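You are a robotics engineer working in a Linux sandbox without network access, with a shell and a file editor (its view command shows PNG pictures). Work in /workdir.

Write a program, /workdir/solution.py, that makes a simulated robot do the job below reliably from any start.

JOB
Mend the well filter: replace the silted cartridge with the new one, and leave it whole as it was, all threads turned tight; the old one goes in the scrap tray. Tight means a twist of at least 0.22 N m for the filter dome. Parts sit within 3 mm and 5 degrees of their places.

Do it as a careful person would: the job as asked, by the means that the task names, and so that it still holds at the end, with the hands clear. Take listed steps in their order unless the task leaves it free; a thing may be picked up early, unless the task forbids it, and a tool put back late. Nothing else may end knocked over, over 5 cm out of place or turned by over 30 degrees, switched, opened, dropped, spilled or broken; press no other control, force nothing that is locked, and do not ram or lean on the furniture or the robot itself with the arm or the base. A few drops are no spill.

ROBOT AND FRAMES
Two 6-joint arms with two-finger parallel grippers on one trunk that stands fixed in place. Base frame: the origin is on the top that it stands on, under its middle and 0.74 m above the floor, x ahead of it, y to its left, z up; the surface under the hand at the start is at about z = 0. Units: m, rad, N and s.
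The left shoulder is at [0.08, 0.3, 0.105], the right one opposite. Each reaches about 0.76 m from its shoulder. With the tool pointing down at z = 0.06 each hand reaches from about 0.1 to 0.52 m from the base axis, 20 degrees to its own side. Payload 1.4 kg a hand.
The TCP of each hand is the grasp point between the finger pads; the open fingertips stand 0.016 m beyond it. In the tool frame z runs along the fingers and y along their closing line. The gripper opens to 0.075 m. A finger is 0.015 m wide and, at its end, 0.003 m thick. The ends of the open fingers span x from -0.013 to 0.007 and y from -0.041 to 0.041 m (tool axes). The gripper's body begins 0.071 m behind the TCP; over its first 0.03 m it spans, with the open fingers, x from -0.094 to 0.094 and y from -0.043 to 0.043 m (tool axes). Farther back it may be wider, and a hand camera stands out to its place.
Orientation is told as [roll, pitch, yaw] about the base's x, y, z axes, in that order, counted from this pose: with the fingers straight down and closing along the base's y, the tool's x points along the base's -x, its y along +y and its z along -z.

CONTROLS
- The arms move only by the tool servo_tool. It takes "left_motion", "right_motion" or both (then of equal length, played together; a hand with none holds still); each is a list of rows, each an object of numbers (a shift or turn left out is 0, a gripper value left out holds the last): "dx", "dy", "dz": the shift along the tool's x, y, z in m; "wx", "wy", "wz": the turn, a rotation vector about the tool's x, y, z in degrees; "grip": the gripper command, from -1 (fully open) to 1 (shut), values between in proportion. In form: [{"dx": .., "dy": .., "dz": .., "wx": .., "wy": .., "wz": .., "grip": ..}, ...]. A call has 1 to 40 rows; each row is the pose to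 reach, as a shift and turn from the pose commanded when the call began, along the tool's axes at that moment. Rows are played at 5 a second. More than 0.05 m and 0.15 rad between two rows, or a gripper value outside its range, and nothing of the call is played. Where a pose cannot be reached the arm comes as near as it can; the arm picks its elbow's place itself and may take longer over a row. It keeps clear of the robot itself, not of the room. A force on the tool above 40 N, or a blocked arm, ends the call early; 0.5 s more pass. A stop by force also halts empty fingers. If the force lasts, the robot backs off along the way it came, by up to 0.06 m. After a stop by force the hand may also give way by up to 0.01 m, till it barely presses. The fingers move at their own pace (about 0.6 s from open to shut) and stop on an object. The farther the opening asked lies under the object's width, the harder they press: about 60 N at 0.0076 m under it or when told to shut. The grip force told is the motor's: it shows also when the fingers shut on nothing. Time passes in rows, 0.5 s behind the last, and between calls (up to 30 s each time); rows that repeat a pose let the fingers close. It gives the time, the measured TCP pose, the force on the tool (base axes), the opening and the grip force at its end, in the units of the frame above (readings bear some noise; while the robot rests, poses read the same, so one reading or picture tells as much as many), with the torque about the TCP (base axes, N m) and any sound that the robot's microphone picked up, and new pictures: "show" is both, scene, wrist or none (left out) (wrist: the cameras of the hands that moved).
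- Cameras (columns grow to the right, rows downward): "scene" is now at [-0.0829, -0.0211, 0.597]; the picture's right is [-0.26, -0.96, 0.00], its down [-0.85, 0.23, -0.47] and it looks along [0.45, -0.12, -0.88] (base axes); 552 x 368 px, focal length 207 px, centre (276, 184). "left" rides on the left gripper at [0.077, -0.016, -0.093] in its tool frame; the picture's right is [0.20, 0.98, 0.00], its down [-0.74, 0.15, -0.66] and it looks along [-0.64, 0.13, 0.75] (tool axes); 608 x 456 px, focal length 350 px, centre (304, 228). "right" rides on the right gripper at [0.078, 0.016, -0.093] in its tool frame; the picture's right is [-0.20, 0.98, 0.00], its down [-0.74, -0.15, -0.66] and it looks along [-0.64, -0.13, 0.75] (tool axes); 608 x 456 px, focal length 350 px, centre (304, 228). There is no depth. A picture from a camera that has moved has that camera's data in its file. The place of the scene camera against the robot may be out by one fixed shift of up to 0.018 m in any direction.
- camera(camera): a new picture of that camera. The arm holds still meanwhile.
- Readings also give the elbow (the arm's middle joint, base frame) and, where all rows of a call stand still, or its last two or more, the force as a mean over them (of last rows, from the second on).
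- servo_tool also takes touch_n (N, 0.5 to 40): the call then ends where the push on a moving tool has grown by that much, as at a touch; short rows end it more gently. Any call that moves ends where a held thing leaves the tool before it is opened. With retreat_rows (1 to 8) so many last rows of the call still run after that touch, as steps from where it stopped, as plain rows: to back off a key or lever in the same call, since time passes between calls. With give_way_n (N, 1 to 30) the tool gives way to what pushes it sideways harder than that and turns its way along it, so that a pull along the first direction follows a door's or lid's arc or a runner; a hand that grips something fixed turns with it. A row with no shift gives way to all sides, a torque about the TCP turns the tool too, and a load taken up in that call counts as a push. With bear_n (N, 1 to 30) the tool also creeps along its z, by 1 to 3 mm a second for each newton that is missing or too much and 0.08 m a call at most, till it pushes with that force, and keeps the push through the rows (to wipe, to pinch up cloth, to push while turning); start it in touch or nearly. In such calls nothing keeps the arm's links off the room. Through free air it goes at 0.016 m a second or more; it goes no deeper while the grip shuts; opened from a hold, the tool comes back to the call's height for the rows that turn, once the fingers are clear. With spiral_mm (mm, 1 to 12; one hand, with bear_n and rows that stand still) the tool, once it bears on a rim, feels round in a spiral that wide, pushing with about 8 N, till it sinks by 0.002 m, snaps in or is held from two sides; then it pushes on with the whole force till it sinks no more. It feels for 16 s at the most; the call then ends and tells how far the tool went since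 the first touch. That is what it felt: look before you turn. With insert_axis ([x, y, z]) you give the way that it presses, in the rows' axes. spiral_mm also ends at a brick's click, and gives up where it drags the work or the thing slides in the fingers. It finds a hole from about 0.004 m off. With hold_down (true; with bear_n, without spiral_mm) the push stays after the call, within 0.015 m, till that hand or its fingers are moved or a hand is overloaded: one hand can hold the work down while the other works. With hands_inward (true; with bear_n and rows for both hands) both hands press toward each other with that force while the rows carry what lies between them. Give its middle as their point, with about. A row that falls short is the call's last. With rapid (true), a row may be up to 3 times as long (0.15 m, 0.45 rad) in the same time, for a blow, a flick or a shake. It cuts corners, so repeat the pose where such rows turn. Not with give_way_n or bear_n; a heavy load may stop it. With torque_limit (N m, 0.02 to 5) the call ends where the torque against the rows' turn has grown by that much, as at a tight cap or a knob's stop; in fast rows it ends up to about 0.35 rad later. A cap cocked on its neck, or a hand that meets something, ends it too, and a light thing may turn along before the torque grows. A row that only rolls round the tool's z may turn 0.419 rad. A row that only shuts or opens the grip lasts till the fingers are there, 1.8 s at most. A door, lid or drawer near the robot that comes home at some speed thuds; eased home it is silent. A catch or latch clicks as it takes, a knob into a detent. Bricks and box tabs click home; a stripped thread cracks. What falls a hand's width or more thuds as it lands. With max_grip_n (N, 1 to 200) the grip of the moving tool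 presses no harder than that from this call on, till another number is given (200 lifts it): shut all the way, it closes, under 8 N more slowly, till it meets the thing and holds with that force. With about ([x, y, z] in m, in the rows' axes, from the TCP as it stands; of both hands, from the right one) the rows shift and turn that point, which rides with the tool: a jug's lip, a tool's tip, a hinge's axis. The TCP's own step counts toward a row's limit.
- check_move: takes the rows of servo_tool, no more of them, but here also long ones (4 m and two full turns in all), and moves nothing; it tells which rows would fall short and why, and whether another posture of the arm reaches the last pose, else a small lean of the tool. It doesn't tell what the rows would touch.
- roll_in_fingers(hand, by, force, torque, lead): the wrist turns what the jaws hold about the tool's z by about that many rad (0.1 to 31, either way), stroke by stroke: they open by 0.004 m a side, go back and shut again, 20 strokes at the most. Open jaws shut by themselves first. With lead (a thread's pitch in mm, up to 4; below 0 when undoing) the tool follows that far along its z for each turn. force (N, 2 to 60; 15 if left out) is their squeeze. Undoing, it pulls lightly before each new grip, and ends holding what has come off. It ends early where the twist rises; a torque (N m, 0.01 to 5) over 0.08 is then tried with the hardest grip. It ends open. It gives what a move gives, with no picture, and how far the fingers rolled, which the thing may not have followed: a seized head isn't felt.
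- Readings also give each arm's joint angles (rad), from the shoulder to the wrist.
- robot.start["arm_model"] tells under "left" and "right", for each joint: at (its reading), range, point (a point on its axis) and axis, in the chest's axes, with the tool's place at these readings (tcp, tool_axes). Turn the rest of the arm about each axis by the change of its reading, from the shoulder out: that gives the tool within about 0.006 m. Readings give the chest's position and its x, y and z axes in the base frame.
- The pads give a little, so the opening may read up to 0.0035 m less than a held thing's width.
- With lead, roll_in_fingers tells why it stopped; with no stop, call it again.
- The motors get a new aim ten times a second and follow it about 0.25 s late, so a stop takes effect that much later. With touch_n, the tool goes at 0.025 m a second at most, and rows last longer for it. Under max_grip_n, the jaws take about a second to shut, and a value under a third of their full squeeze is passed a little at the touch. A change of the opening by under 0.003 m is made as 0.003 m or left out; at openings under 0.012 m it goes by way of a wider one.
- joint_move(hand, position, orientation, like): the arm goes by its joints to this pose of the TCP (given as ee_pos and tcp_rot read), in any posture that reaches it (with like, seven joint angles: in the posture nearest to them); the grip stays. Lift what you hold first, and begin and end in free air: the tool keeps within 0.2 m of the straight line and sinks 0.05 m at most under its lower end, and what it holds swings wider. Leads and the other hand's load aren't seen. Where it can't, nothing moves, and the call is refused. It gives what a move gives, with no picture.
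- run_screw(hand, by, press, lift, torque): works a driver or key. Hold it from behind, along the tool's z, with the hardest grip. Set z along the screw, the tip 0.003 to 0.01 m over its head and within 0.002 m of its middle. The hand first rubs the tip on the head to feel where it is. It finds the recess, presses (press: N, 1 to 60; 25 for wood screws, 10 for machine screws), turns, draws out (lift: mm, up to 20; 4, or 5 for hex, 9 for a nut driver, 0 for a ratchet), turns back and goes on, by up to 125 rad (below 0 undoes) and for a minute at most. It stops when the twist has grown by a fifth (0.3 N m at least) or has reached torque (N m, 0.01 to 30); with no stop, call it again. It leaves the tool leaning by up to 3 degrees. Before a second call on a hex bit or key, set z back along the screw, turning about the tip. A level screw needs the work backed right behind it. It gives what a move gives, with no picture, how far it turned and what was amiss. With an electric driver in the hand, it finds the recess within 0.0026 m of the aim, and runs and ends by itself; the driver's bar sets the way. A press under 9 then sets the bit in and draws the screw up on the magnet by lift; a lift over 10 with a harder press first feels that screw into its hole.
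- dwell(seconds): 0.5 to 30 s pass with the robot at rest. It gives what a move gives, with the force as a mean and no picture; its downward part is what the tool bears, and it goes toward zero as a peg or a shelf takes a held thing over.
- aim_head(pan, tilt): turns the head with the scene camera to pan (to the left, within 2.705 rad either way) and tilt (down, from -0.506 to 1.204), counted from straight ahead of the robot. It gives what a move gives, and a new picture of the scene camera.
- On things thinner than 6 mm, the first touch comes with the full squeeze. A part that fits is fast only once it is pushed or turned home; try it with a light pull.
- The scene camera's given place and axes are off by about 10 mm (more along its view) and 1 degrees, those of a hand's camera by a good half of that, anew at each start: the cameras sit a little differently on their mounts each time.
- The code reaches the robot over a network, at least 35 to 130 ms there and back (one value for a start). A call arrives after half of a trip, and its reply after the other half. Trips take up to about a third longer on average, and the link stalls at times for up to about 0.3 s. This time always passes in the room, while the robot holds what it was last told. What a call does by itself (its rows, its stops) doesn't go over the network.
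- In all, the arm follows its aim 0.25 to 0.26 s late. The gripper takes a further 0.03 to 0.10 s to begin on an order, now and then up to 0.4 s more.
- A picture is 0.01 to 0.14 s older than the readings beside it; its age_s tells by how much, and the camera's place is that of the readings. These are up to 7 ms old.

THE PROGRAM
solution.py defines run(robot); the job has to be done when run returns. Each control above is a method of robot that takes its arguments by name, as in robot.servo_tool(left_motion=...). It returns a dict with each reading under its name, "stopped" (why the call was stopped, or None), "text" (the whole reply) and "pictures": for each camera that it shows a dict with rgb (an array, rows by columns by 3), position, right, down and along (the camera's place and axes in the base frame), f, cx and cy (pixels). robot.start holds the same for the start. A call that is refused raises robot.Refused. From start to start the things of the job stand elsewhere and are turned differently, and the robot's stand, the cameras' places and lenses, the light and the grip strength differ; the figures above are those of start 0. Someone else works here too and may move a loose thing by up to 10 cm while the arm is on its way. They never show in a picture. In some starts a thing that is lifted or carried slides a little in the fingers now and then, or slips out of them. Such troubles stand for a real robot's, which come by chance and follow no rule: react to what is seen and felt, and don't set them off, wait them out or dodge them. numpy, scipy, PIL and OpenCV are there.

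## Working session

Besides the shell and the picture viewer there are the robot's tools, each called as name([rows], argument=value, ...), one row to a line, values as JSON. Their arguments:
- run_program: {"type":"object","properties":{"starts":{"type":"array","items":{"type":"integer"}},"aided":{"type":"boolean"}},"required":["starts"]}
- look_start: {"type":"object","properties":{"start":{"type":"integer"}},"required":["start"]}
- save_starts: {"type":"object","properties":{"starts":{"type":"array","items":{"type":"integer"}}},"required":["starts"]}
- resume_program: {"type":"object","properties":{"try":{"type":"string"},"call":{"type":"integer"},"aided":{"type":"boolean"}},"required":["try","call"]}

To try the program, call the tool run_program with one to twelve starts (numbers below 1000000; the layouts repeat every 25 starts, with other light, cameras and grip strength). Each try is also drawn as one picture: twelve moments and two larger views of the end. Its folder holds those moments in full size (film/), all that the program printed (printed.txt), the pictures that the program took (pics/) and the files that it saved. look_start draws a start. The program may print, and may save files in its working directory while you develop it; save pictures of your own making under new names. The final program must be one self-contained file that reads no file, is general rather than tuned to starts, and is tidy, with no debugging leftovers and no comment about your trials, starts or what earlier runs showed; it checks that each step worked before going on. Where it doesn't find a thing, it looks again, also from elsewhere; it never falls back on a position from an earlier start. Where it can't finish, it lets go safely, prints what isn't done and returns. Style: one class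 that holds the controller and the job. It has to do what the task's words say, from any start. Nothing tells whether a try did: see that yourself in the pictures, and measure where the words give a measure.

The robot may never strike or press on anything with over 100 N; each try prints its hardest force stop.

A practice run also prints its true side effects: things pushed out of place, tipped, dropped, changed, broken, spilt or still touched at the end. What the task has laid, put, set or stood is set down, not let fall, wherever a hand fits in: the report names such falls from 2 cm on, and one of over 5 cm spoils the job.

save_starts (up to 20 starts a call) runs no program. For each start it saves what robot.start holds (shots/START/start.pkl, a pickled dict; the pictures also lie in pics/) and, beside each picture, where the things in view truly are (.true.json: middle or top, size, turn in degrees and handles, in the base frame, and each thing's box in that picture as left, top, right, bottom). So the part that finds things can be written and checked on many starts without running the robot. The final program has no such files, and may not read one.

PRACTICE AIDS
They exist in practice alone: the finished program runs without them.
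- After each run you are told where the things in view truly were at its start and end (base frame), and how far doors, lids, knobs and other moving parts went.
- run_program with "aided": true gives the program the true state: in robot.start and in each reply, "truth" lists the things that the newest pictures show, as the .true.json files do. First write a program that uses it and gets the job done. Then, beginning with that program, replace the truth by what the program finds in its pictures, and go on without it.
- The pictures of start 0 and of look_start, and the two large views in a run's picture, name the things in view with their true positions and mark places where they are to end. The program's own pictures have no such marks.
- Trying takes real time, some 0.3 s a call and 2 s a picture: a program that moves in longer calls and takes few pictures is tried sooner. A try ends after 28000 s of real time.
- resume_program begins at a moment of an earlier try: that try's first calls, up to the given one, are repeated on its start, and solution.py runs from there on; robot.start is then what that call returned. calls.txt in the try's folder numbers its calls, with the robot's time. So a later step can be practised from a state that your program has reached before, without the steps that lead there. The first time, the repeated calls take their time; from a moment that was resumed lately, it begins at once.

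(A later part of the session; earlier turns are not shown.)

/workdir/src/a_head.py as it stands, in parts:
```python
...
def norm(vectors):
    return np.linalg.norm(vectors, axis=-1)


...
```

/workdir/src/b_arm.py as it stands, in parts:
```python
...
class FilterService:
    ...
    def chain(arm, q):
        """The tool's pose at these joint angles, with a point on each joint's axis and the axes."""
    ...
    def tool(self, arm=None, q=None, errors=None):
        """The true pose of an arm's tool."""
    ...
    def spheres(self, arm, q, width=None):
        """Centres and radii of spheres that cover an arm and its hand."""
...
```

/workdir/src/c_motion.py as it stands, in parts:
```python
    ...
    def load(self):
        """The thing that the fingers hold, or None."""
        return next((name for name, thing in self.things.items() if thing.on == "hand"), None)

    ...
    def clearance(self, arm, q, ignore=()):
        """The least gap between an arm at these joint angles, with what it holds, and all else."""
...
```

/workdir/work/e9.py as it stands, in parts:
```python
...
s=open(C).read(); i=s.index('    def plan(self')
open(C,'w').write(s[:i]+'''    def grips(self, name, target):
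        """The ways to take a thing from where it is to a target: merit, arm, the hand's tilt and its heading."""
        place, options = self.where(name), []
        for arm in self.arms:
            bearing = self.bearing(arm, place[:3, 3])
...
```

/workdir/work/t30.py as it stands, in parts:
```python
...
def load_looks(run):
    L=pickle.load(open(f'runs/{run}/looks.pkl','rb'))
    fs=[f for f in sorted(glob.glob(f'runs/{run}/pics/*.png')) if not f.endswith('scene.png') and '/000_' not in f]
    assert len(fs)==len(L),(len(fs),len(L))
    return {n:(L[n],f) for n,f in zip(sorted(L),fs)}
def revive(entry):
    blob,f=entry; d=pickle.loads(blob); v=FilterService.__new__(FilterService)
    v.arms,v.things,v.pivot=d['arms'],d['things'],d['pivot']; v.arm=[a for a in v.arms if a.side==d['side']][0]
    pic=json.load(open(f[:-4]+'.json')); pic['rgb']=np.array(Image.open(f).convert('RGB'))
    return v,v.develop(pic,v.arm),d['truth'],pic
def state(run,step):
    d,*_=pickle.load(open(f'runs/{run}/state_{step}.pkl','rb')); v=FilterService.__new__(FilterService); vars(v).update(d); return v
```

```bash
cd /workdir; cat src/d_job.py
```

```text
    # ------------------------------------------------------------ finding things

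    def look(self):
        side = self.arm.side
        return self.develop(self.robot.camera(camera=side)["pictures"][side], self.arm)

    def overlook(self, pan=0.0):
        reply = self.call("aim_head", pan=float(self.gaze[0] + pan), tilt=float(self.gaze[1]))
        self.overviews.append(self.develop(reply["pictures"]["scene"]))
        return self.overviews[-1]

    def lookouts(self):
        """Pictures of the bench from one place after another."""
        yield self.overlook()
        toward = self.bearing(self.arm, self.pivot)
        for heading in (0, toward + 40 * DEG, toward - 40 * DEG, toward):
            if self.travel(self.hovering(self.arm, heading, 0.22)):
                yield self.look()
                yield self.overlook()
        for pan in (-0.6, 0.6):
            yield self.overlook(pan)

    def pick_out(self, shot, name, centre=(0.3, 0, 0), extent=0.8):
        """Searches a picture for a thing that stands on the bench, and records it if it is clearly there."""
        yaws = [yaw_of(self.where(name))] if name == "dome" else None
        place, score = self.search(shot, name, centre, extent, yaws)
        if score > CLEARLY[name]:
            self.note(name, place)
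        return score > CLEARLY[name]

    def find(self, *names):
        for shot in self.lookouts():
            names = [name for name in names if not self.pick_out(shot, name)]
            if not names:
                return
        raise RuntimeError(f"the {names[0]} is nowhere to be seen")

    def find_leaflet(self, shots):
        """Records the leaflet, which faces the robot and stands in the arms' way, from the clearest picture."""
        finds = [self.search(shot, "leaflet", (0.3, 0, 0), 0.8) for shot in shots]
        for place, score in sorted(finds, key=lambda found: found[1]):
            if score > CLEARLY["leaflet"] and np.linalg.inv(place)[1, 3] < -0.16:
                self.note("leaflet", place)

    def find_filter(self, shots):
        """Records the filter, which its blue parts give away, from the clearest picture; tells whether it is seen."""
        blues = [self.search(shot, "dome", (0.3, 0, SEATS["dome"]), 0.7)[0][:3, 3] * [1, 1, 0] for shot in shots]
        for extent in (0.02, 0.12):
            finds = [self.search(shot, "filter", blue, extent) for shot, blue in zip(shots, blues)]
            place, score = max(finds, key=lambda found: found[1])
            if score > CLEARLY["filter"]:
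                self.pivot = place[:3, 3]
                self.note("filter", place)
                self.note("wall", place)
                self.note("dome", pose(SEATS["dome"] * UP), "filter")
                return True
        return False

    def calibrate(self):
        """Learns the working arm's errors from pictures of the filter and of its own fingers."""
        arm, good = self.arm, 0
        self.back_off()
        for swing, tilt, back, height in VIEWS:
            heading = self.bearing(arm, self.pivot) + swing * DEG
            if not self.travel(hand_pose(self.pivot + height * UP - back * direction(heading), heading, tilt * DEG)):
                continue
            shot = self.look()
            if not good:
                self.fit(shot, {"finger": FIXED}, ["finger"])
                place, score = self.search(shot, "filter", self.pivot, 0.08, [yaw_of(self.where("filter"))])
                if score < 0.15:
                    continue
                arm.errors[9:12] -= place[:3, 3] - self.pivot
            good += self.fit(shot, {"filter": FIXED, **{name: SEATED for name in self.stack("filter")}}, ["filter"])
        if good < 3:
            raise RuntimeError("the hand's camera doesn't make out the filter")
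        arm.calibrated = True

    def measure(self, shot, name, spread):
        """Fits a thing, what rests on it and the filter; tells whether it is seen, a screen with its bung."""
        spreads = {name: spread, **{other: SEATED for other in self.stack(name)}, "filter": FIXED}
        return self.fit(shot, spreads, [name, "bung"] if name == "screen" else [name])

    def spot(self, name):
        """Measures with the hand's camera where a thing stands; tells whether it is there."""
        shot, thing = self.look(), self.things[name]
        if thing.on is None and not self.pick_out(shot, name, thing.place[:3, 3] * [1, 1, 0], 0.15):
            return False
        if not self.measure(shot, name, LOOSE if thing.on is None else SEATED):
            self.things[name] = thing
            return False
        if name == "dome":
            self.things[name].place = self.things[name].place @ pose(turn=self.rib_turn(shot) * UP)
            self.measure(shot, name, TURNING)
        return True

    def examine(self, name):
        """Like spot, but looks again from either side before it gives a thing up."""
        views = [turned(raised(self.tool(), 0.01), swing * UP, self.where(name)[:3, 3]) for swing in (0.5, -0.5)]
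        return self.spot(name) or any(self.travel(view) and self.spot(name) for view in views)

    # ------------------------------------------------------------ where things go

    def seat(self, name):
        return raised(self.where("filter"), THREAD_START if name == "dome" else SEATS[name])

    def roomy_spots(self, name):
        """Points of the bench that are clear of the other things and easy to reach, the best first."""
        spots = apply(self.where("filter"), grid(span(0.36, 0.02), span(0.16, 0.02), [0]))
        room = np.min([distance(SHAPES[other], apply(np.linalg.inv(self.where(other)), spots + 0.01 * UP))
                       - (0.03 if other != "filter" else 0) for other in self.things
                       if self.things[other].on is None and other != name], 0)
        radii = norm((spots - self.arm.points[0])[:, :2])
        merits = room.clip(max=0.085) - 0.12 * norm(spots - self.pivot) - 0.2 * abs(radii - 0.27)
        usable = (room > 0.045) & (radii > 0.2) & (radii < 0.46) & (norm(spots) > 0.13)
        return spots[usable][np.argsort(-merits[usable])]

    def parking(self, name):
        """A place near the filter, seen to be bare, for a part that has come off."""
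        spare = "new cartridge"
        for shot in self.lookouts():
            if name != spare and self.things[spare].on is None:
                self.pick_out(shot, spare, self.where(spare)[:3, 3], 0.15)
            for ease in (8 * MM, 0):
                for spot in filter(self.bare, self.roomy_spots(name)):
                    if self.approach(self.arm, name, upright(spot), 20 * DEG)[0] > ease:
                        return upright(spot)
        raise RuntimeError(f"there is no room to set the {name} down")

    def tray_floor(self):
        """The place on the tray's floor, well inside its walls, that is easiest to reach."""
        spots = apply(self.where("tray"), grid(span(0.045, 0.005), span(0.02, 0.005), [4 * MM]))
        radii = np.min([norm(spots - arm.points[0]) for arm in self.arms], 0)
        costs = abs(radii - radii.clip(0.21, 0.42)) + 0.3 * norm(spots - spots.mean(0))
        return upright(spots[costs.argmin()])

    def viewpoint(self, point):
        """A pose of the hand from which its camera has the bench round a point in view."""
        away = norm((point - self.arm.points[0])[:2])
        radius = np.clip(away - 0.1, 0.14, 0.4)
        tilt = max(np.arctan2(away - radius, 0.14) - 27 * DEG, -4 * DEG)
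        return self.hovering(self.arm, self.bearing(self.arm, point), radius, 0.14, tilt)

    def scrap_place(self):
        """Measures the tray; returns where the old cartridge is to stand, or None if it has fallen in already."""
        for _ in range(3):
            self.use(self.plan("old cartridge", self.tray_floor())[0])
            self.go(self.viewpoint(self.where("tray")[:3, 3]))
            if self.examine("tray"):
                fallen_in = self.root("old cartridge") != "filter" and self.not_red(self.look()) > 0.1
                return None if fallen_in else self.tray_floor()
            self.find("tray")
        raise RuntimeError("the tray can't be made out")

    # ------------------------------------------------------------ taking and setting down

    def standoff(self, name, place, heading, tilt):
        """A pose of the hand above and behind a thing's place, from which its camera sees that place."""
        point = apply(place, SHAPES[name].grip[None])[0] - 0.03 * direction(heading)
        return hand_pose(point + (0.045 if name == "dome" else 0.06) * UP, heading, tilt)

    def grasp(self, name, goal):
        """Lowers the open hand round a thing and shuts it; tells whether the thing is held."""
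        if self.sink(goal, 0.02) or norm(gap(self.tool(), goal)[0]) < 5 * MM:
            self.settle(goal, tolerance=1.2 * MM)
            self.squeeze(SQUEEZE[name])
            if self.holds(name):
                place = self.where(name)
                place = place @ pose(turn=(yaw_of(self.tool()) - yaw_of(place)) * UP)
                self.note(name, np.linalg.inv(self.tool()) @ place, "hand")
                return True
            self.squeeze(0)
        return False

    def lift(self, name, place, on):
        """Lifts the held thing clear of its place and tells whether it came; if not, the hand leaves it there."""
        free = name != "dome" or on != "filter" or self.comes_off()
        if free and self.slide(raised(self.tool(), self.headroom(name, place) - self.height(name, place)), 0.012):
            return True
        self.slide(raised(self.tool(), -self.height(name, place)))
        self.set_on(name, place, on)
        self.squeeze(0)
        self.slide(raised(self.tool(), 0.04), 0.02)
        return False

    def take(self, name, target):
        """Grasps a thing in a way that suits its target, and lifts it clear."""
        for _ in range(6):
            arm, tilt, heading = self.plan(name, target)
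            self.use(arm)
            before = self.where(name)
            self.go(self.standoff(name, before, heading, tilt))
            if not self.examine(name):
                self.find(name)
                continue
            place, on = self.where(name), self.things[name].on
            turn = wrap(yaw_of(place) - heading, np.pi) if name == "dome" else 0
            if norm(gap(before, place)[0]) > 0.02 or abs(turn) > 15 * DEG:
                continue
            goal = hand_pose(apply(place, SHAPES[name].grip[None])[0], heading + turn, tilt)
            self.glide(raised(goal, 0.04))
            if not self.grasp(name, goal):
                self.glide(raised(goal, 0.045))
            elif self.lift(name, place, on):
                return
            elif name == "dome" and on == "filter":
                self.screw_off(np.pi)
        raise RuntimeError(f"the {name} couldn't be taken")

    def setting(self, name, target, heading):
        """The pose of the hand in which the held thing stands upright on a target."""
        return upright(target[:3, 3], heading) @ np.linalg.inv(self.things[name].place)

    def height(self, name, target):
        return self.where(name)[2, 3] - target[2, 3]

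    def bring(self, name, target):
        """Carries the held thing to just above a target; returns the hand's heading and picture there."""
        self.find_in_hand(self.look(), name)
        held = self.things[name]
        self.note(name, target)
        tilts = np.array([0, 3, -3]) * DEG - np.arcsin(held.place[0, 2])
        headings = (self.approach(self.arm, name, target, tilt)[1] for tilt in tilts)
        heading = next((each for each in headings if each is not None), None)
        self.things[name] = held
        if heading is None:
            raise RuntimeError(f"the {name} can't be brought to its place")
        self.go(raised(self.setting(name, target, heading), self.headroom(name, target)))
        shot = self.look()
        self.find_in_hand(shot, name)
        return heading, shot

    def lower(self, name, target, heading):
        """Lowers the held thing toward a target till something bears it."""
        goal = self.setting(name, target, heading)
        self.settle(raised(goal, self.headroom(name, target) - 5 * MM), self.things[name].place[:3, 3])
        if self.sink(goal, 0.012):
            self.bear(5)

    def let_go(self, name, target, on=None):
        """Opens the hand, draws it back and sees that the thing stands on its target."""
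        self.set_on(name, upright(target[:3, 3], yaw_of(self.where(name))), on)
        self.squeeze(0)
        self.slide(raised(self.tool(), 0.04), 0.02)
        self.glide(pose(0.02 * UP - 0.03 * direction(yaw_of(self.tool()))) @ self.tool(), lean=25 * DEG)
        if not self.examine(name) or (on == "filter" and norm(gap(self.where(name), target)[0]) > 3.5 * MM):
            raise RuntimeError(f"the {name} isn't where it was set down")

    def park(self, name, target):
        """Sets the held thing down on the bench or in the tray."""
        heading, shot = self.bring(name, target)
        on = "tray" if self.stands_in("tray", target) else None
        if on:
            self.fit(shot, {"tray": LOOSE}, [])
            if self.not_red(shot) > 0.08:
                raise RuntimeError("the tray isn't where it was")
        self.lower(name, target, heading)
        if self.height(name, target) > 0.02:
            self.slide(raised(self.tool(), 0.02))
            raise RuntimeError(f"something lies where the {name} was to stand")
        self.let_go(name, target, on)

    def insert(self, name, target):
        """Sets the held part into its seat; where it catches on a rim, it feels round for the way in."""
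        heading = self.bring(name, target)[0]
        for _ in range(3):
            self.lower(name, target, heading)
            if self.height(name, target) > 2.5 * MM:
                self.bear(spiral_mm=7)
            if self.height(name, target) < 2.5 * MM:
                return self.let_go(name, target, "filter")
            self.slide(raised(self.tool(), self.headroom(name, target) - self.height(name, target)), 0.012)
            self.find_in_hand(self.look(), name)
        raise RuntimeError(f"the {name} doesn't go into its seat")

    def move(self, name, put, destination):
        """Takes a thing to its destination, by way of the bench if one grip won't do; a mishap begins it anew."""
        for tries_left in range(4, -1, -1):
            try:
                target = destination()
                if target is None:
                    return
                if not self.grips(name, target):
                    halfway = self.parking(name)
                    self.take(name, halfway)
                    self.park(name, halfway)
                self.take(name, target)
                return put(name, target)
            except RuntimeError as trouble:
                if not tries_left:
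                    raise
                print(f"Trying again, because {trouble}.")
            self.free_hand()

    def free_hand(self):
        """Sets down what the hand still holds, and draws it back."""
        name = self.load()
        if name:
            self.park(name, self.parking(name))
        else:
            self.squeeze(0)
            self.glide(raised(self.tool(), np.clip(0.2 - self.tool()[2, 3], 0, 0.03)), lean=25 * DEG)

    # ------------------------------------------------------------ the thread

    def rib_pose(self, heading, rise=0.0):
        return hand_pose(self.pivot + (self.where("dome")[2, 3] + SHAPES["dome"].grip[2] + rise) * UP, heading, 0)

    def reach_rib(self):
        """Brings the nearer hand over the dome and looks at it; returns the arm's bearing."""
        self.use(self.nearest_arm())
        bearing = self.bearing(self.arm, self.pivot)
        self.go(self.rib_pose(bearing, 0.025))
        self.spot("dome")
        return bearing

    def stroke_start(self, yaw, sense):
        """Of the hand's two headings for a rib at this yaw, the one within the wrist's half turn."""
        middle = self.bearing(self.arm, self.pivot) - sense * 15 * DEG
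        return middle + wrap(yaw - middle, np.pi)

    def roll_to(self, heading, rise):
        """Turns the hand about the filter's axis, a little above the rib's place."""
        bearing = self.bearing(self.arm, self.pivot)
        now = bearing + wrap(yaw_of(self.tool()) - bearing)
        headings = np.linspace(now, heading, int(abs(heading - now) / 0.12) + 2)
        self.follow([self.rib_pose(each, rise) for each in headings])

    def grip_rib(self, sense):
        """Grips the dome's rib at the start of a stroke; returns the hand's heading."""
        for _ in range(3):
            heading = self.stroke_start(yaw_of(self.where("dome")), sense)
            self.roll_to(heading, 10 * MM)
            if self.spot("dome"):
                heading += wrap(yaw_of(self.where("dome")) - heading, np.pi)
                self.settle(self.rib_pose(heading), tolerance=1.2 * MM)
                self.squeeze(SQUEEZE["dome"])
                if self.holds("dome"):
                    return heading
                self.leave_rib()
        raise RuntimeError("the dome's rib couldn't be gripped")

    def leave_rib(self):
        self.squeeze(0)
        self.glide(raised(self.tool(), 10 * MM))

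    def twist(self, heading, angle, step=0.12, pull=0.0, **options):
        """Turns the gripped dome along its thread; returns how far it went."""
        start, shares = self.where("dome")[2, 3], np.linspace(0, angle, int(abs(angle) / step) + 2)[1:]
        rises = np.clip(start + shares * LEAD, SEATS["dome"], THREAD_START) - start + pull
        self.follow([self.rib_pose(heading + share, rise) for share, rise in zip(shares, rises)], **options)
        angle = angle / 2 + wrap(yaw_of(self.tool()) - heading - angle / 2)
        height = np.clip(start + angle * LEAD, SEATS["dome"], THREAD_START)
        self.set_on("dome", upright(self.pivot + height * UP, heading + angle), "filter")
        return angle

    def comes_off(self):
        """Tries the held dome with a light pull, and with a turn backward in case its thread has caught again."""
        start = self.tool()
        self.glide(turned(raised(start, 6 * MM), 15 * DEG * UP, self.pivot), 1.5 * MM)
        return self.tool()[2, 3] - start[2, 3] > 3.5 * MM

    def screw_off(self, angle):
        """Undoes the dome by at least an angle, pulling it off the thread's end, till its rib points along the arm."""
        bearing, stopped = self.reach_rib(), False
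        for _ in range(20):
            heading = self.grip_rib(1)
            last = bearing - heading > angle + 0.3
            stroke = max(bearing - heading, 0.1) if last else bearing + np.pi / 2 - heading
            angle -= self.twist(heading, stroke, pull=(4 if stopped else 1.5) * MM, torque_limit=0.8)
            stopped = self.reply["stopped"]
            self.leave_rib()
            if last and not stopped:
                return
        raise RuntimeError("the dome doesn't come off its thread")

    def screw_on(self):
        """Turns the dome down its thread till it binds; tells whether it is home and tight there."""
        bearing = self.reach_rib()
        for _ in range(20):
            heading, bound = self.grip_rib(-1), False
            heading += self.twist(heading, bearing - np.pi / 2 - heading, pull=-1.5 * MM, torque_limit=0.25)
            if self.reply["stopped"]:
                while not bound and heading > bearing - 105 * DEG:
                    heading += self.twist(heading, -3 * DEG, 1 * DEG)
                    home = self.where("dome")[2, 3] < SEATS["dome"] + 2.5 * MM
                    bound = self.reply[self.arm.side + "_moment"][2] > (TIGHT if home else TIGHT / 2)
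            self.leave_rib()
            if bound:
                return home
        return False

    # ------------------------------------------------------------ the job

    def survey_the_bench(self):
        for attempt in range(2):
            if attempt:
                for self.arm in self.arms:
                    self.back_off()
            shots = [self.overlook(pan) for pan in (-0.6, 0.6, 0)]
            self.find_leaflet(shots)
            if self.find_filter(shots):
                break
        else:
            raise RuntimeError("the filter is nowhere to be seen")
        self.arm = self.nearest_arm()
        self.calibrate()
        self.find("tray", "new cartridge")

    def unscrew_the_dome(self):
        self.screw_off(THREAD_ANGLE)

    def set_the_dome_aside(self):
        self.move("dome", self.park, lambda: self.parking("dome"))

    def set_the_screen_aside(self):
        self.set_on("screen", self.seat("screen"), "filter")
        self.note("bung", pose(SEATS["bung"] * UP), "screen")
        self.move("screen", self.park, lambda: self.parking("screen"))

    def scrap_the_old_cartridge(self):
        self.set_on("old cartridge", self.seat("old cartridge"), "filter")
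        self.move("old cartridge", self.park, self.scrap_place)

    def fit_the_new_cartridge(self):
        self.move("new cartridge", self.insert, lambda: self.seat("new cartridge"))

    def refit_the_screen(self):
        self.move("screen", self.insert, lambda: self.seat("screen"))

    def refit_the_dome(self):
        self.move("dome", self.insert, lambda: self.seat("dome"))

    def tighten_the_dome(self):
        for attempt in range(3):
            if attempt:
                self.screw_off((THREAD_START - self.where("dome")[2, 3]) / LEAD + np.pi)
            if self.screw_on():
                return
        raise RuntimeError("the dome doesn't come home tight")

    def work(self):
        steps = [self.survey_the_bench, self.unscrew_the_dome, self.set_the_dome_aside, self.set_the_screen_aside,
                 self.scrap_the_old_cartridge, self.fit_the_new_cartridge, self.refit_the_screen,
                 self.refit_the_dome, self.tighten_the_dome]
        try:
            while steps:
                steps[0]()
                steps.pop(0)
        except (RuntimeError, self.robot.Refused) as trouble:
            print(f"Stopped, because {trouble}. Not done:", ", ".join(s.__name__.replace("_", " ") for s in steps))
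        if self.arm.calibrated:
            self.withdraw()

    def withdraw(self):
        """Ends with the hand empty and clear; a load with no place to go is set down where it is."""
        with suppress(RuntimeError, self.robot.Refused):
            self.free_hand()
        with suppress(RuntimeError, self.robot.Refused):
            name = self.load()
            if name:
                while self.bear(15) > 0.02:
                    pass
                self.set_on(name, self.where(name))
                self.free_hand()
            self.retire()


def run(robot):
    FilterService(robot).work()
```

```bash
cd /workdir; cat work/debug.py; cat lg.sh chk.sh work/ed.py; ls runs | tail -30
```

```text
# ======================================================== development hooks
import pickle, time, traceback, os
np.set_printoptions(suppress=True, linewidth=200, precision=1)
_TN={'dome':('filter dome',.0485),'screen':('wire screen',.0305),'bung':('sealing bung',.017),'old cartridge':('silted cartridge',.035),'new cartridge':('new cartridge',.035),'tray':('scrap tray',.0175)}
_D=Record(n=0,truth={},T0=None,log=open('log.txt','w'),t0=time.time(),k=0,moves=[],looks={})
def _say(*a): print(_D.n,*a,file=_D.log,flush=True)
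def _true(v,name):
    t=_D.truth.get(_TN.get(name,('',))[0])
    if not t or _D.T0 is None or 'filter' not in v.things: return None
    W=v.where('filter')@np.linalg.inv(_D.T0)
    return apply(W,np.array([t['centre']]))[0],t.get('tilt'),t['yaw']*DEG+yaw_of(W)
def _err(v,name):
    t=_true(v,name)
    if t is None or name not in v.things: return ''
    P=v.where(name); c=apply(P,np.array([[0,0,_TN[name][1]]]))[0]
    return f"err{(c-t[0])*1e3} tilt {np.degrees(np.arccos(min(1,P[2,2]))):.1f}/{t[1]}"+(f" dyaw {wrap(yaw_of(P)-t[2],np.pi)/DEG:.0f} true {wrap(t[2]-yaw_of(v.where('filter')))/DEG:.0f}" if name in('dome','tray') else '')
def _wrap(name,fn):
    old=getattr(FilterService,name); f=lambda self,*a,**k:fn(old,self,*a,**k); f.__name__=name; setattr(FilterService,name,f)
def _call(old,v,control,**k):
    _D.n+=1; q0,aim0=v.arm.q,v.arm.aim; r=old(v,control,**k)
    for t in r.get('truth',[]):
        if 'centre' in t:
            o=_D.truth.get(t['name']); _D.truth[t['name']]=t
    if control=='servo_tool':
        _D.moves.append((v.arm.side,_D.n,q0,aim0,v.arm.q,k)); h=v.arm.side; T=v.tool(); held=v.stack('hand')
        extra=[l for l in r['text'].split('\n') if not l.startswith(('clock','left_','right_','chest','head pan','left joints','right joints','stops so'))]
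        tr=''.join(f" <{n[:4]} {_err(v,n)}>" for n in held if _true(v,n) and n!='bung' and _TN[n][0] in [t['name'] for t in r.get('truth',[])])
        _say(f"  t={r['clock']:.0f} {h[0]} n={len(k[h+'_motion'])}",*[f"{a}={b}" for a,b in k.items() if not a.endswith(('motion','axis'))],(T[:3,3]-v.pivot)*1e3,f"yaw {yaw_of(T)/DEG:.0f} tilt {np.degrees(np.arccos(min(1,-T[2,2]))):.1f}",'F',np.round(r[h+'_ft_force']).astype(int),'Mz',r[h+'_moment'][2],'w',r[h+'_grip_width'],tr,*[e[:110] for e in extra if e.strip()])
    return r
_wrap('call',_call)
def _look(old,v):
    _D.n+=1; _D.looks[_D.n]=pickle.dumps(dict(arms=v.arms,side=v.arm.side,things=v.things,pivot=v.pivot,truth={n:_true(v,n) for n in _TN})); return old(v)
_wrap('look',_look)
def _fit(old,v,shot,spreads,*a,**k):
    before={n:v.where(n) for n in spreads if n in v.things}; T=v.tool()
    ok=old(v,shot,spreads,*a,**k); name=next(iter(spreads))
    _say('  fit',ok,{n[:6]:round(float(c),2) for n,c in getattr(v,'clarity',{}).items()},'tool',gap(T,v.tool())[0]*1e3,'moved',(gap(before[name],v.where(name))[0]*1e3 if name in before else ''),_err(v,name))
    im=(255*(shot.rgb/255.)**0.8).astype(np.uint8); view=np.linalg.inv(v.camera(shot))
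    B=[(n,view@v.where(n)) for n in v.things]+[('finger',view@v.tool(shot.arm)@f) for f in v.fingers(shot.arm)]
    for n,p in B:
        seen,px,_=[x[0] for x in v.project(shot,SHAPES[n],p[None])]
        for u in px[v.in_sight(shot,seen,px,B)]: cv2.circle(im,u.round().astype(int),1 if n==name else 0,(0,255,0) if ok else (255,0,255),-1)
    cv2.imwrite(f'fit{_D.n:04d}.jpg',im[...,::-1]); return ok
_wrap('fit',_fit)
def _search(old,v,shot,name,*a,**k):
    P,s=old(v,shot,name,*a,**k); _say('  search',name,'hand' if shot.arm else 'scene',round(float(s),2),(P[:3,3]-v.pivot)*1e3,round(yaw_of(P)/DEG)); return P,s
_wrap('search',_search)
def _fmt(x):
    if isinstance(x,np.ndarray) and x.shape==(4,4): return f"@{x[:3,3]*1e3}"
    if isinstance(x,Record): return getattr(x,'side','shot')
    if isinstance(x,(float,np.floating)): return f"{x:.3f}"
    if isinstance(x,(list,tuple)): return '('+' '.join(map(_fmt,x))+')'
    return str(x)
def _trace(name,show_in=True):
    def fn(old,v,*a,**k):
        if show_in: _say(name.upper(),*map(_fmt,a),f"[{time.time()-_D.t0:.0f}s]")
        r=old(v,*a,**k)
        if r is not None and r is not True: _say(name,'->',_fmt(r))
        return r
    if hasattr(FilterService,name): _wrap(name,fn)
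for _n in 'calibrate back_off retire find take park scrap insert bring lower grasp lift let_go free_hand screw_on screw_off scrap_place'.split(): _trace(_n)
for _n in 'plan parking travel twist bear not_red comes_off'.split(): _trace(_n,False)
def _fih(old,v,shot,name):
    b=v.things[name].place; e0=_err(v,name); s=old(v,shot,name); a=v.things[name].place; g=pose(SHAPES[name].grip)
    _say('  inhand',name,round(float(s),2),'slid',gap(b@g,a@g)[0]*1e3,f"{gap(b,a)[1][1]/DEG:.1f}",'was',e0,'now',_err(v,name)); return s
_wrap('find_in_hand',_fih)
def _step(name):
    def fn(old,v,*a,**k):
        d={k:x for k,x in vars(v).items() if k!='robot' and k not in _STEPS}; d['reply']={k:x for k,x in d['reply'].items() if k!='pictures'}
        pickle.dump((d,_D.n,_D.T0,_D.truth),open(f'state_{name}.pkl','wb')); _say('=====',name); return old(v,*a,**k)
    _wrap(name,fn)
_STEPS='survey_the_bench unscrew_the_dome set_the_dome_aside set_the_screen_aside scrap_the_old_cartridge fit_the_new_cartridge refit_the_screen refit_the_dome tighten_the_dome'.split()
for _n in _STEPS: _step(_n)
def run(robot):
    try:
        if 'RESUME' in globals():
            d,_D.n,_D.T0,_D.truth=pickle.load(open(f'/workdir/runs/{RESUME[0]}/state_{RESUME[1]}.pkl','rb'))
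            v=FilterService.__new__(FilterService); vars(v).update(d); v.robot=robot
            for n in _STEPS[:_STEPS.index(RESUME[1])]: setattr(v,n,lambda:None)
        else:
            v=FilterService(robot)
            for t in robot.start.get('truth',[]):
                if 'centre' in t: _D.truth[t['name']]=t
            if 'filter dome' in _D.truth: t=_D.truth['filter dome']; _D.T0=upright([*t['centre'][:2],0],_D.truth.get('wire screen',t)['yaw']*DEG)
        v.work()
    except Exception:
        _say(traceback.format_exc()); print(traceback.format_exc()[-700:])
    pickle.dump(_D.looks,open('looks.pkl','wb')); pickle.dump(_D.moves,open('moves.pkl','wb'))
    print('calls',_D.n,'real',round(time.time()-_D.t0))
#!/bin/bash
# lg.sh run from-step [n]: compact log
sed -n "/===== $2/,\$p" /workdir/runs/$1/log.txt | sed 's/  */ /g; s/\[ /[/g; s/ \]/]/g; s/ touch_n=/ T/; s/ max_grip_n=/ G/; s/ tilt / tl /g; s/stopped in row/STOP/; s/(.* hand): the force on the tool//' | cut -c1-${4:-170} | head -${3:-60}
#!/bin/bash
# chk.sh 040: odd messages in a batch
cd /workdir; python - "$1" <<'P'
import glob,re,sys,collections
for f in sorted(glob.glob(f'runs/{sys.argv[1]}_start*/log.txt')):
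    C=collections.Counter(); s=open(f).read()
    for l in s.split('\n'):
        m=re.search(r' w [0-9.]+ (.*)',l)
        if m:
            t=re.sub(r'<[^>]*>','',m.group(1)).strip()
            if t and not re.search('changed by as much|torque grew',t): C[re.sub(r'-?[0-9.]+','#',t)[:70]]+=1
    C['fit False']=s.count('fit False'); C['FIND']=s.count(' FIND ')-1; C['notravel']=s.count('travel -> False'); C['nograsp']=s.count('grasp -> False'); C['nolift']=s.count('lift -> False'); C['spiral']=s.count('spiral_mm')
    mz=re.findall(r'Mz ([-\d.]+) w 0.01',s)
    print(f.split('/')[1],'Mz',mz[-1:],{k:v for k,v in C.items() if v})
P
def sub(f,a,b,n=1):
    s=open(f).read(); assert s.count(a)>=1,(f,a); assert n!=1 or s.count(a)==1,(f,a,s.count(a)); open(f,'w').write(s.replace(a,b))
A,B,V,C,D='src/a_head.py','src/b_arm.py','src/b_vision.py','src/c_motion.py','src/d_job.py'
def cut(f,a,b,new):
    s=open(f).read(); i=s.index(a); j=s.index(b,i); open(f,'w').write(s[:i]+new+s[j:])
035_start128
036_start15
036_start3
036_start5
037_start134
038_start160
039_start200
039_start202
039_start203
039_start204
039_start205
039_start208
039_start210
039_start213
039_start215
039_start217
039_start220
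039_start222
040_start201
040_start206
040_start207
040_start211
040_start216
040_start218
040_start221
040_start223
040_start224
040_start229
040_start240
040_start247
```

```bash
cd /workdir; cp -r src work/src_040; grep -l "slipped out" runs/*/printed.txt | while read f; do echo "$f: $(grep -h 'slipped' $f | head -2 | tr '\n' ' ' | cut -c1-150) | $(grep -c Stopped $f)"; done; ls runs | sed 's/_.*//' | uniq -c | tr '\n' ' '; ./lg.sh 040_start247 scrap_the_old 60 200
```

```text
runs/024_start46/printed.txt: Stopped because the screen slipped out. Not done: refit_screen, refit_dome, turn_back, tighten  | 1
runs/027_start71/printed.txt: Trying again, because the screen slipped out of the fingers.  | 1
runs/031_start101/printed.txt: Trying again, because the dome slipped out of the fingers.  | 1
runs/032_start127/printed.txt: Trying again, because the old cartridge slipped out of the fingers. Trying again, because the dome slipped out of the fingers.  | 1
runs/032_start141/printed.txt: Trying again, because the dome slipped out of the fingers.  | 1
runs/033_start128/printed.txt: Trying again, because the dome slipped out of the fingers.  | 0
runs/039_start213/printed.txt: Trying again, because the old cartridge slipped out of the fingers.  | 1
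runs/040_start211/printed.txt: Trying again, because the dome slipped out of the fingers. Trying again, because the dome slipped out of the fingers.  | 0
runs/040_start216/printed.txt: Trying again, because the screen slipped out of the fingers.  | 1
      1 002       1 004       1 005       1 006       1 007       1 008       1 009       6 010       1 011       1 012       1 013       1 014       1 015       2 016       8 017       1 018       1 019       1 020       1 021       1 022       1 023      12 024       1 025       1 026      12 027      12 028       1 029       1 030      12 031      12 032      12 033      12 034       1 035       3 036       1 037       1 038      12 039      12 040 136 ===== scrap_the_old_cartridge
136 SCRAP_PLACE [492s]
136 plan -> (left 0.593 0.042)
137 t=276 l n=34 [-22.1 -238.4 143.2] yaw -74 tl 21.2 F [-2 4 -2] Mz 0.05 w 0.0745 
138 search tray hand 0.96 [21.7 -391. 0.] 89
138 fit True {'filter': 0.0, 'tray': 1.0} tool [-0.1 -0. 0.9] moved [0.2 0.7 -0.] err[1. -0.3 -0.5] tl 0.0/0 dyaw -0 true 0
138 scrap_place -> @[232.3 -198.1 4.]
138 TAKE old cartridge @[232.3 -198.1 4.] [514s]
138 plan -> (left 0.593 0.042)
139 t=284 l n=15 [-29.2 -1.4 146.] yaw 2 tl 33.8 F [1 -2 3] Mz -0.05 w 0.0745 
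140 fit True {'filter': 0.82, 'old ca': 0.68} tool [-0.4 0. -0.1] moved [0. -0.2 -0.3] err[0.4 0. -0.3] tl 0.6/0
141 t=285 l n=2 [0.2 3.4 126.7] yaw 4 tl 34.2 F [-1 -1 2] Mz 0.08 w 0.0745 
141 GRASP old cartridge @[190.8 157.4 85.7] [526s]
142 t=286 l n=5 T10 [1.5 -0.3 112.] yaw 2 tl 34.4 F [0 -2 3] Mz 0.1 w 0.0745 
143 t=288 l n=5 T10 [0.7 0.2 100.1] yaw 3 tl 34.0 F [1 -2 3] Mz -0.02 w 0.0745 
144 t=290 l n=5 T10 [0. -0.3 85.5] yaw 2 tl 33.9 F [0 1 1] Mz -0.05 w 0.0745 
145 t=290 l n=1 [0.9 0.7 86.] yaw 2 tl 34.0 F [-1 -4 1] Mz 0.05 w 0.0745 
146 t=293 l n=4 G45 [0.6 -0.5 86.1] yaw 2 tl 34.1 F [1 1 0] Mz 0.06 w 0.0469 
146 LIFT old cartridge @[190.3 157.1 27.7] filter [536s]
147 t=294 l n=4 [1. 0.3 95.5] yaw 2 tl 34.0 F [-2 4 -4] Mz 0.05 w 0.0469 <old err[0.7 -0.2 0.1] tl 0.6/0>
148 t=295 l n=4 [0.1 1.1 104.9] yaw 2 tl 33.9 F [-1 2 -4] Mz 0.03 w 0.0469 <old err[0.7 -0.2 -0.5] tl 0.8/0>
149 t=297 l n=4 [0.4 -0.9 114.6] yaw 2 tl 34.1 F [1 0 -3] Mz 0.07 w 0.0469 <old err[0.1 0.5 0.2] tl 0.7/0>
150 t=298 l n=4 [1.3 -0.8 125.4] yaw 2 tl 34.2 F [-2 3 -4] Mz 0.09 w 0.0469 <old err[1.1 0.6 0.] tl 0.7/0>
151 t=300 l n=4 [0.8 0.1 134.2] yaw 2 tl 34.0 F [-1 2 -5] Mz 0.05 w 0.0469 <old err[0.5 0.6 -0.2] tl 0.6/0>
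151 PARK old cartridge @[232.3 -198.1 4.] [548s]
151 BRING old cartridge @[232.3 -198.1 4.] [548s]
152 inhand old cartridge 0.32 slid [1.5 -0.1 -1.1] -1.0 was err[0.5 0.6 -0.2] tl 0.6/0 now err[-0.9 0.5 -0.1] tl 0.4/0
153 t=304 l n=20 [39.7 -344.2 152.7] yaw -68 tl 35.3 F [-3 10 -6] Mz 0.08 w 0.0469 <old err[0.7 -0. 0.4] tl 1.7/1> left hand out of reach, approached as far as the arm can: row 16 (row 16: the arm wou
153 travel -> False
154 t=306 l n=7 [39.4 -344.4 153.] yaw -69 tl 35.3 F [-2 5 -2] Mz 0.04 w 0.0469 <old err[-0.5 -0.2 0.7] tl 1.6/1> left hand out of reach, approached as far as the arm can: row 2 (row 2: the arm would 
154 travel -> False
154 FREE_HAND [561s]
155 search new cartridge scene 0.83 [122.8 -98.2 0.] 0
155 parking -> @[130.7 -22.9 0.]
155 PARK old cartridge @[130.7 -22.9 0.] [564s]
155 BRING old cartridge @[130.7 -22.9 0.] [564s]
156 inhand old cartridge 0.33 slid [-0.1 -0. 0.1] 0.0 was err[0.5 -0.2 0.6] tl 1.6/1 now err[0.5 -0.3 0.5] tl 1.6/1
157 t=311 l n=15 [-58.5 -180.9 80.] yaw -79 tl 33.6 F [0 1 3] Mz 0.03 w 0.0469 <old err[0.2 -0.9 -0.4] tl 0.1/1>
158 inhand old cartridge 0.28 slid [-2.6 0.5 2.] -0.0 was err[0.2 -0.9 -0.4] tl 0.1/1 now err[1.3 -4.1 -0.6] tl 0.1/1
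158 bring -> (-1.355 shot)
158 LOWER old cartridge @[130.7 -22.9 0.] -1.355 [577s]
159 t=313 l n=1 [-61.2 -179.2 76.2] yaw -78 tl 33.6 F [2 -3 1] Mz -0.12 w 0.0469 <old err[1.6 -4.3 0.7] tl 0.2/1>
160 t=314 l n=2 [-60.5 -179.8 77.] yaw -77 tl 33.7 F [0 1 -4] Mz -0.08 w 0.0469 <old err[1.4 -4.9 0.4] tl 0.1/1>
161 t=315 l n=2 [-60.6 -180. 79.] yaw -78 tl 34.1 F [2 -6 0] Mz -0.1 w 0.0469 <old err[1.3 -4.3 0.4] tl 0.5/0>
162 t=316 l n=2 [-60.8 -177.1 77.2] yaw -77 tl 34.0 F [3 -5 2] Mz -0.05 w 0.0469 <old err[2.1 -4.3 0.6] tl 0.3/1>
163 t=317 l n=2 [-61.1 -178. 78.2] yaw -77 tl 34.0 F [0 6 -3] Mz -0.08 w 0.0469 <old err[1.8 -4.2 0.6] tl 0.4/0>
164 t=318 l n=4 T10 [-60.5 -178.3 68.2] yaw -77 tl 33.7 F [0 0 3] Mz -0.01 w 0.0469 <old err[2.4 -4.4 -0.4] tl 0.1/1>
165 t=319 l n=4 T10 [-60.7 -179.5 58.6] yaw -78 tl 33.9 F [0 0 2] Mz -0.07 w 0.0469 <old err[1.2 -4.7 -0.] tl 0.2/1>
166 t=321 l n=5 bear_n=8 [-59.3 -185.1 57.6] yaw -77 tl 35.5 F [-1 4 9] Mz 0.01 w 0.0469 <old err[1.7 -3.9 -0.9] tl 1.8/0>
166 bear -> 0.001
166 LET_GO old cartridge @[130.7 -22.9 0.] None [592s]
167 t=322 l n=2 [-60.3 -183.9 54.5] yaw -77 tl 34.9 F [0 0 3] Mz -0.02 w 0.075 
168 t=324 l n=5 [-60.6 -183.1 65.6] yaw -77 tl 34.5 F [1 0 -4] Mz -0.07 w 0.075 
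169 t=326 l n=6 [-60.7 -183.7 80.7] yaw -77 tl 34.5 F [1 0 -4] Mz -0.06 w 0.075 
170 t=327 l n=5 [-59.2 -183.4 94.7] yaw -77 tl 35.0 F [0 -1 -4] Mz 0.01 w 0.075 
171 t=328 l n=2 [-65.4 -156.8 116.6] yaw -77 tl 35.6 F [0 -4 2] Mz 0.07 w 0.075 
172 search old cartridge hand 0.87 [-56.5 -189.2 0.] 0
172 fit True {'filter': 0.0, 'old ca': 0.78} tool [0.1 -0.4 0.1] moved [0. 1.5 0.] err[3. -4.5 0.] tl 0.0/0
172 SCRAP_PLACE [602s]
172 plan -> (right 0.175 1.303)
```

```bash
cd /workdir; grep -h "out of reach" runs/0[34]*/log.txt | sed 's/.*hand out of reach/OOR/' | cut -c1-200 | sed 's/[0-9]\+/#/g' | sort | uniq -c; grep -h "out of reach" runs/040_start247/calls.txt | cut -c1-600 | head -3; grep -n "153\b" runs/040_start247/calls.txt | cut -c1-300| head; grep -c "out of reach" runs/0[34]*/log.txt | grep -v ":0"
cat > work/t90.py <<'E'
import pickle,numpy as np,sys
np.set_printoptions(suppress=True,precision=1,linewidth=200)
M=pickle.load(open('runs/040_start247/moves.pkl','rb'))
for side,n,q0,aim0,q1,k in M:
    if n in (153,154,155,157): print(n,np.degrees(q0),np.degrees(aim0),np.degrees(q1))
E
python work/t90.py
```

```text
      1 OOR, approached as far as the arm can: row # (row #: the arm would meet the other arm; sh
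      1 OOR, approached as far as the arm can: row # (row #: the arm would meet the other arm; shor
66:66 153.3 s servo_tool
153:153 304.4 s servo_tool
runs/040_start247/log.txt:2
153 [ 58.8 -26.9 123.8  65.5 118.6  59.2] [ 59.4 -26.3 122.5  67.3 118.2  59.4] [69.6 36.2 53.2 55.5 89.8  4.2]
154 [69.6 36.2 53.2 55.5 89.8  4.2] [69.6 36.2 53.2 55.5 89.8  4.2] [69.6 36.3 53.  55.6 89.7  3.9]
157 [69.6 36.3 53.  55.6 89.7  3.9] [69.6 36.3 53.  55.6 89.7  3.9] [ 74.8  -5.  122.2  29.5  87.2   0. ]
```

```bash
cd /workdir; cat work/t30.py work/dev.py; cat work/t81.py | head -30
```

```text
exec(open('work/dev.py').read())
from PIL import Image
def load_looks(run):
    L=pickle.load(open(f'runs/{run}/looks.pkl','rb'))
    fs=[f for f in sorted(glob.glob(f'runs/{run}/pics/*.png')) if not f.endswith('scene.png') and '/000_' not in f]
    assert len(fs)==len(L),(len(fs),len(L))
    return {n:(L[n],f) for n,f in zip(sorted(L),fs)}
def revive(entry):
    blob,f=entry; d=pickle.loads(blob); v=FilterService.__new__(FilterService)
    v.arms,v.things,v.pivot=d['arms'],d['things'],d['pivot']; v.arm=[a for a in v.arms if a.side==d['side']][0]
    pic=json.load(open(f[:-4]+'.json')); pic['rgb']=np.array(Image.open(f).convert('RGB'))
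    return v,v.develop(pic,v.arm),d['truth'],pic
def state(run,step):
    d,*_=pickle.load(open(f'runs/{run}/state_{step}.pkl','rb')); v=FilterService.__new__(FilterService); vars(v).update(d); return v
import pickle,json,glob,time,sys,os
src=''.join(open(f).read() for f in sorted(glob.glob('/workdir/src/*.py')))
exec(compile(src,'src','exec'))
np.set_printoptions(suppress=True,linewidth=170,precision=3)
def shot_start(s):
    st=pickle.load(open(f'shots/{s}/start.pkl','rb'))
    T={t['name']:t for f in glob.glob(f'shots/{s}/pics/*.true.json') for t in json.load(open(f))['things']}
    return st,T
def mosaic(ims,cols,f='work/a.png',sc=1):
    h=max(i.shape[0] for i in ims); w=max(i.shape[1] for i in ims)
    ims=[cv2.copyMakeBorder(i,0,h-i.shape[0],0,w-i.shape[1],cv2.BORDER_CONSTANT) for i in ims]
    ims=ims+[0*ims[0]]*(-len(ims)%cols); M=np.vstack([np.hstack(ims[i:i+cols]) for i in range(0,len(ims),cols)])[...,::-1]
    cv2.imwrite(f,cv2.resize(M,None,fx=sc,fy=sc,interpolation=cv2.INTER_AREA))
def draw(v,shot,name,place,im,col=(255,0,0),sc=1):
    _,px,_=v.project(shot,SHAPES[name],(np.linalg.inv(v.camera(shot))@place)[None])
    for p in px[0]:
        if abs(p).max()<3000: cv2.circle(im,((p+0.5)*sc-0.5).round().astype(int),0 if sc==1 else 1,col,-1)
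FIXED=np.array([1e-5]*6)
def replay(n):
    """service, log entries and true camera poses (board frame) of a multi-view run"""
    h,O,yaw,L,ps=pickle.load(open(f'work/ba_{n}.pkl','rb')); s=int(n.split('start')[1]) if 'start' in n else 0
    st,_=shot_start(s%25); v=FilterService(Record(start=st)); v.arm=[a for a in v.arms if a.side==h][0]
    v.frame=np.linalg.inv(upright(O,yaw)); v.note('filter',np.eye(4))
    C=[v.frame@framed(c,R.T) for c,R in ps]
    v.arm.mount=np.linalg.inv(v.reading(L[0],h))@framed(L[0]['pictures'][h]['position'],[L[0]['pictures'][h][a] for a in('right','down','along')])
    return v,L,C
def zoom(v,shot,rgb,names,centre,half=110,sc=4):
    view=np.linalg.inv(v.camera(shot)); m=v.pixels(shot,apply(view,np.array([centre]))[0]); o=m-half
    im=cv2.warpAffine(rgb,np.array([[sc,0,-o[0]*sc],[0,sc,-o[1]*sc]]),(2*half*sc,)*2,flags=cv2.INTER_CUBIC); im=(255*(im/255.)**0.7).astype(np.uint8)
    B=[(n,view@v.where(n)) for n in v.things]+[('finger',view@v.tool(shot.arm)@f) for f in v.fingers(shot.arm)]
    for n,p in B:
        if n not in names: continue
        seen,px,_=[a[0] for a in v.project(shot,SHAPES[n],p[None])]
        for u in (px[v.in_sight(shot,seen,px,B)]-o)*sc: cv2.circle(im,u.round().astype(int),1,(255,0,0),-1)
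    return im
exec(open('work/t30.py').read())
run,step,name=sys.argv[1:4]
v=state(run,step); n0=pickle.load(open(f'runs/{run}/state_{step}.pkl','rb'))[1]
f=sorted(g for g in glob.glob(f'runs/{run}/pics/*scene.png') if int(g.split('/')[-1][:3])>n0)[0]
pic=json.load(open(f[:-4]+'.json')); pic['rgb']=np.array(Image.open(f).convert('RGB')); shot=v.develop(pic); v.overviews.append(shot)
if name=='screen':
    v.set_on("screen", v.seat("screen"), "filter"); v.note("bung", pose(SEATS["bung"] * UP), "screen")
print({k:(t.on,np.round(v.where(k)[:3,3],3)) for k,t in v.things.items()})
self=v
spots = apply(self.where("filter"), grid(span(0.36, 0.02), span(0.2, 0.02), [0]))
room = np.min([distance(SHAPES[other], apply(np.linalg.inv(self.where(other)), spots + 0.01 * UP))
               - (0.03 if other != "filter" else 0) for other in self.things
               if self.things[other].on is None and other != name], 0)
radii = norm((spots - self.arm.points[0])[:, :2])
usable = (room > 0.045) & (radii > 0.17) & (radii < 0.5) & (norm(spots) > 0.13)
S=3; im=cv2.resize(pic['rgb'],None,fx=S,fy=S); im[cv2.resize(shot.open,None,fx=S,fy=S)==0]//=2
for spot,r in zip(spots[usable],radii[usable]):
    b=self.bare(spot); m=self.approach(self.arm, name, upright(spot), 20 * DEG)[0]
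    print(np.round(apply(np.linalg.inv(v.where('filter')),spot[None])[0,:2],2),round(r,2),b,round(m*1e3,1))
    u=v.pixels(shot,apply(np.linalg.inv(shot.given),spot[None]))[0]*S
    cv2.circle(im,u.round().astype(int),4,(0,255,0) if b and m>0 else (255,255,0) if b else (0,255,255) if m>0 else (255,0,0),-1)
cv2.imwrite('work/v_park.png',im[200:,300:1400,::-1])
```

```bash
cd /workdir; cat > work/t90.py <<'E'
exec(open('work/t30.py').read())
L=load_looks('040_start247'); v,shot,tr,pic=revive(L[152])
M=pickle.load(open('runs/040_start247/moves.pkl','rb'))
q=[m[4] for m in M if m[1]==153][0]
a=v.arm; o=[x for x in v.arms if x is not a][0]
c,r=v.spheres(a,q); b,s=v.spheres(o,o.rest)
G=norm(c[:,None]-b)-r[:,None]-s
i,j=np.unravel_index(G.argmin(),G.shape); print(G.min(),i,j,c[i],b[j],r[i],s[j],len(c)); print(v.clearance(a,q)); print(v.tool(a,q)[:3,3], v.chain(a,q)[0][:3,3], a.errors[9:15], o.errors[9:15])
print(b[:16]); print(v.chain(o,o.q)[1])
E
python work/t90.py; sed -n 153p runs/040_start247/log.txt >/dev/null; grep "out of reach" runs/040_start247/log.txt | cut -c150-400
```

```text
0.04313365541269861 16 5 [ 0.21  -0.209  0.27 ] [ 0.172 -0.299  0.304] 0.019 0.042 46
0.03513365541269861
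[ 0.23  -0.187  0.153] [ 0.238 -0.191  0.159] [-0.012  0.005 -0.002 -0.001 -0.017  0.001] [0. 0. 0. 0. 0. 0.]
[[ 0.08  -0.3    0.105]
 [ 0.098 -0.3    0.145]
 [ 0.117 -0.3    0.185]
 [ 0.135 -0.3    0.225]
 [ 0.154 -0.3    0.265]
 [ 0.172 -0.299  0.304]
 [ 0.191 -0.299  0.344]
 [ 0.185 -0.299  0.405]
 [ 0.227 -0.299  0.399]
 [ 0.27  -0.299  0.393]
 [ 0.313 -0.299  0.388]
 [ 0.356 -0.299  0.382]
 [ 0.399 -0.298  0.377]
 [ 0.442 -0.298  0.371]
 [ 0.482 -0.298  0.297]
 [ 0.443 -0.298  0.262]]
[[ 0.06  -0.3    0.064]
 [ 0.08  -0.3    0.105]
 [ 0.192 -0.299  0.344]
 [ 0.442 -0.298  0.371]
 [ 0.482 -0.298  0.298]
 [ 0.443 -0.298  0.262]]
ch, approached as far as the arm can: row 16 (row 16: the arm would meet the other arm; sh
h, approached as far as the arm can: row 2 (row 2: the arm would meet the other arm; shor
```

```bash
cd /workdir; cat > work/t91.py <<'E'
exec(open('work/t30.py').read())
for run in sorted(glob.glob('runs/039_*')+glob.glob('runs/040_*')):
    run=run[5:]; v=state(run,'unscrew_the_dome'); M=pickle.load(open(f'runs/{run}/moves.pkl','rb'))
    A={a.side:a for a in v.arms}; Q={a.side:a.zero for a in v.arms}; best=(9,)
    for side,n,q0,aim0,q1,k in M:
        Q[side]=q1; o='left' if side=='right' else 'right'
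        c,r=v.spheres(A[side],q1,0.05); b,s=v.spheres(A[o],Q[o],0.075)
        G=norm(c[:,None]-b)-r[:,None]-s; best=min(best,(round(G.min(),3),n,side))
    print(run,int(run.split('start')[1])%25,best)
E
python work/t91.py
```

```text
039_start200 0 (np.float64(0.074), 205, 'right')
039_start202 2 (np.float64(0.132), 237, 'right')
039_start203 3 (np.float64(0.157), 110, 'right')
039_start204 4 (np.float64(0.172), 129, 'left')
039_start205 5 (np.float64(0.132), 130, 'right')
039_start208 8 (np.float64(0.144), 105, 'right')
039_start210 10 (np.float64(0.191), 108, 'right')
039_start213 13 (np.float64(0.077), 128, 'right')Traceback (most recent call last):
  File "/workdir/work/t91.py", line 3, in <module>
    run=run[5:]; v=state(run,'unscrew_the_dome'); M=pickle.load(open(f'runs/{run}/moves.pkl','rb'))
                   ~~~~~^^^^^^^^^^^^^^^^^^^^^^^^
  File "<string>", line 14, in state
FileNotFoundError: [Errno 2] No such file or directory: 'runs/039_start215/state_unscrew_the_dome.pkl'
```

```bash
cd /workdir; sed -i "s/for run in sorted(glob.glob('runs\/039_\*')+glob.glob('runs\/040_\*')):/for run in sorted(glob.glob('runs\/040_*')+glob.glob('runs\/039_start22*')):/" work/t91.py; python work/t91.py 2>&1 | tail -16
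```

```text
039_start220 20 (np.float64(0.115), 130, 'right')
039_start222 22 (np.float64(0.011), 228, 'right')
040_start201 1 (np.float64(0.134), 227, 'right')
040_start206 6 (np.float64(0.109), 136, 'right')
040_start207 7 (np.float64(0.124), 243, 'right')
040_start211 11 (np.float64(0.114), 146, 'right')
040_start216 16 (np.float64(0.242), 22, 'left')
040_start218 18 (np.float64(0.116), 137, 'right')
040_start221 21 (np.float64(0.071), 198, 'right')
040_start223 23 (np.float64(0.076), 210, 'right')
040_start224 24 (np.float64(0.064), 211, 'right')
040_start229 4 (np.float64(0.228), 226, 'left')
040_start240 15 (np.float64(0.206), 181, 'left')
040_start247 22 (np.float64(0.042), 153, 'left')
```

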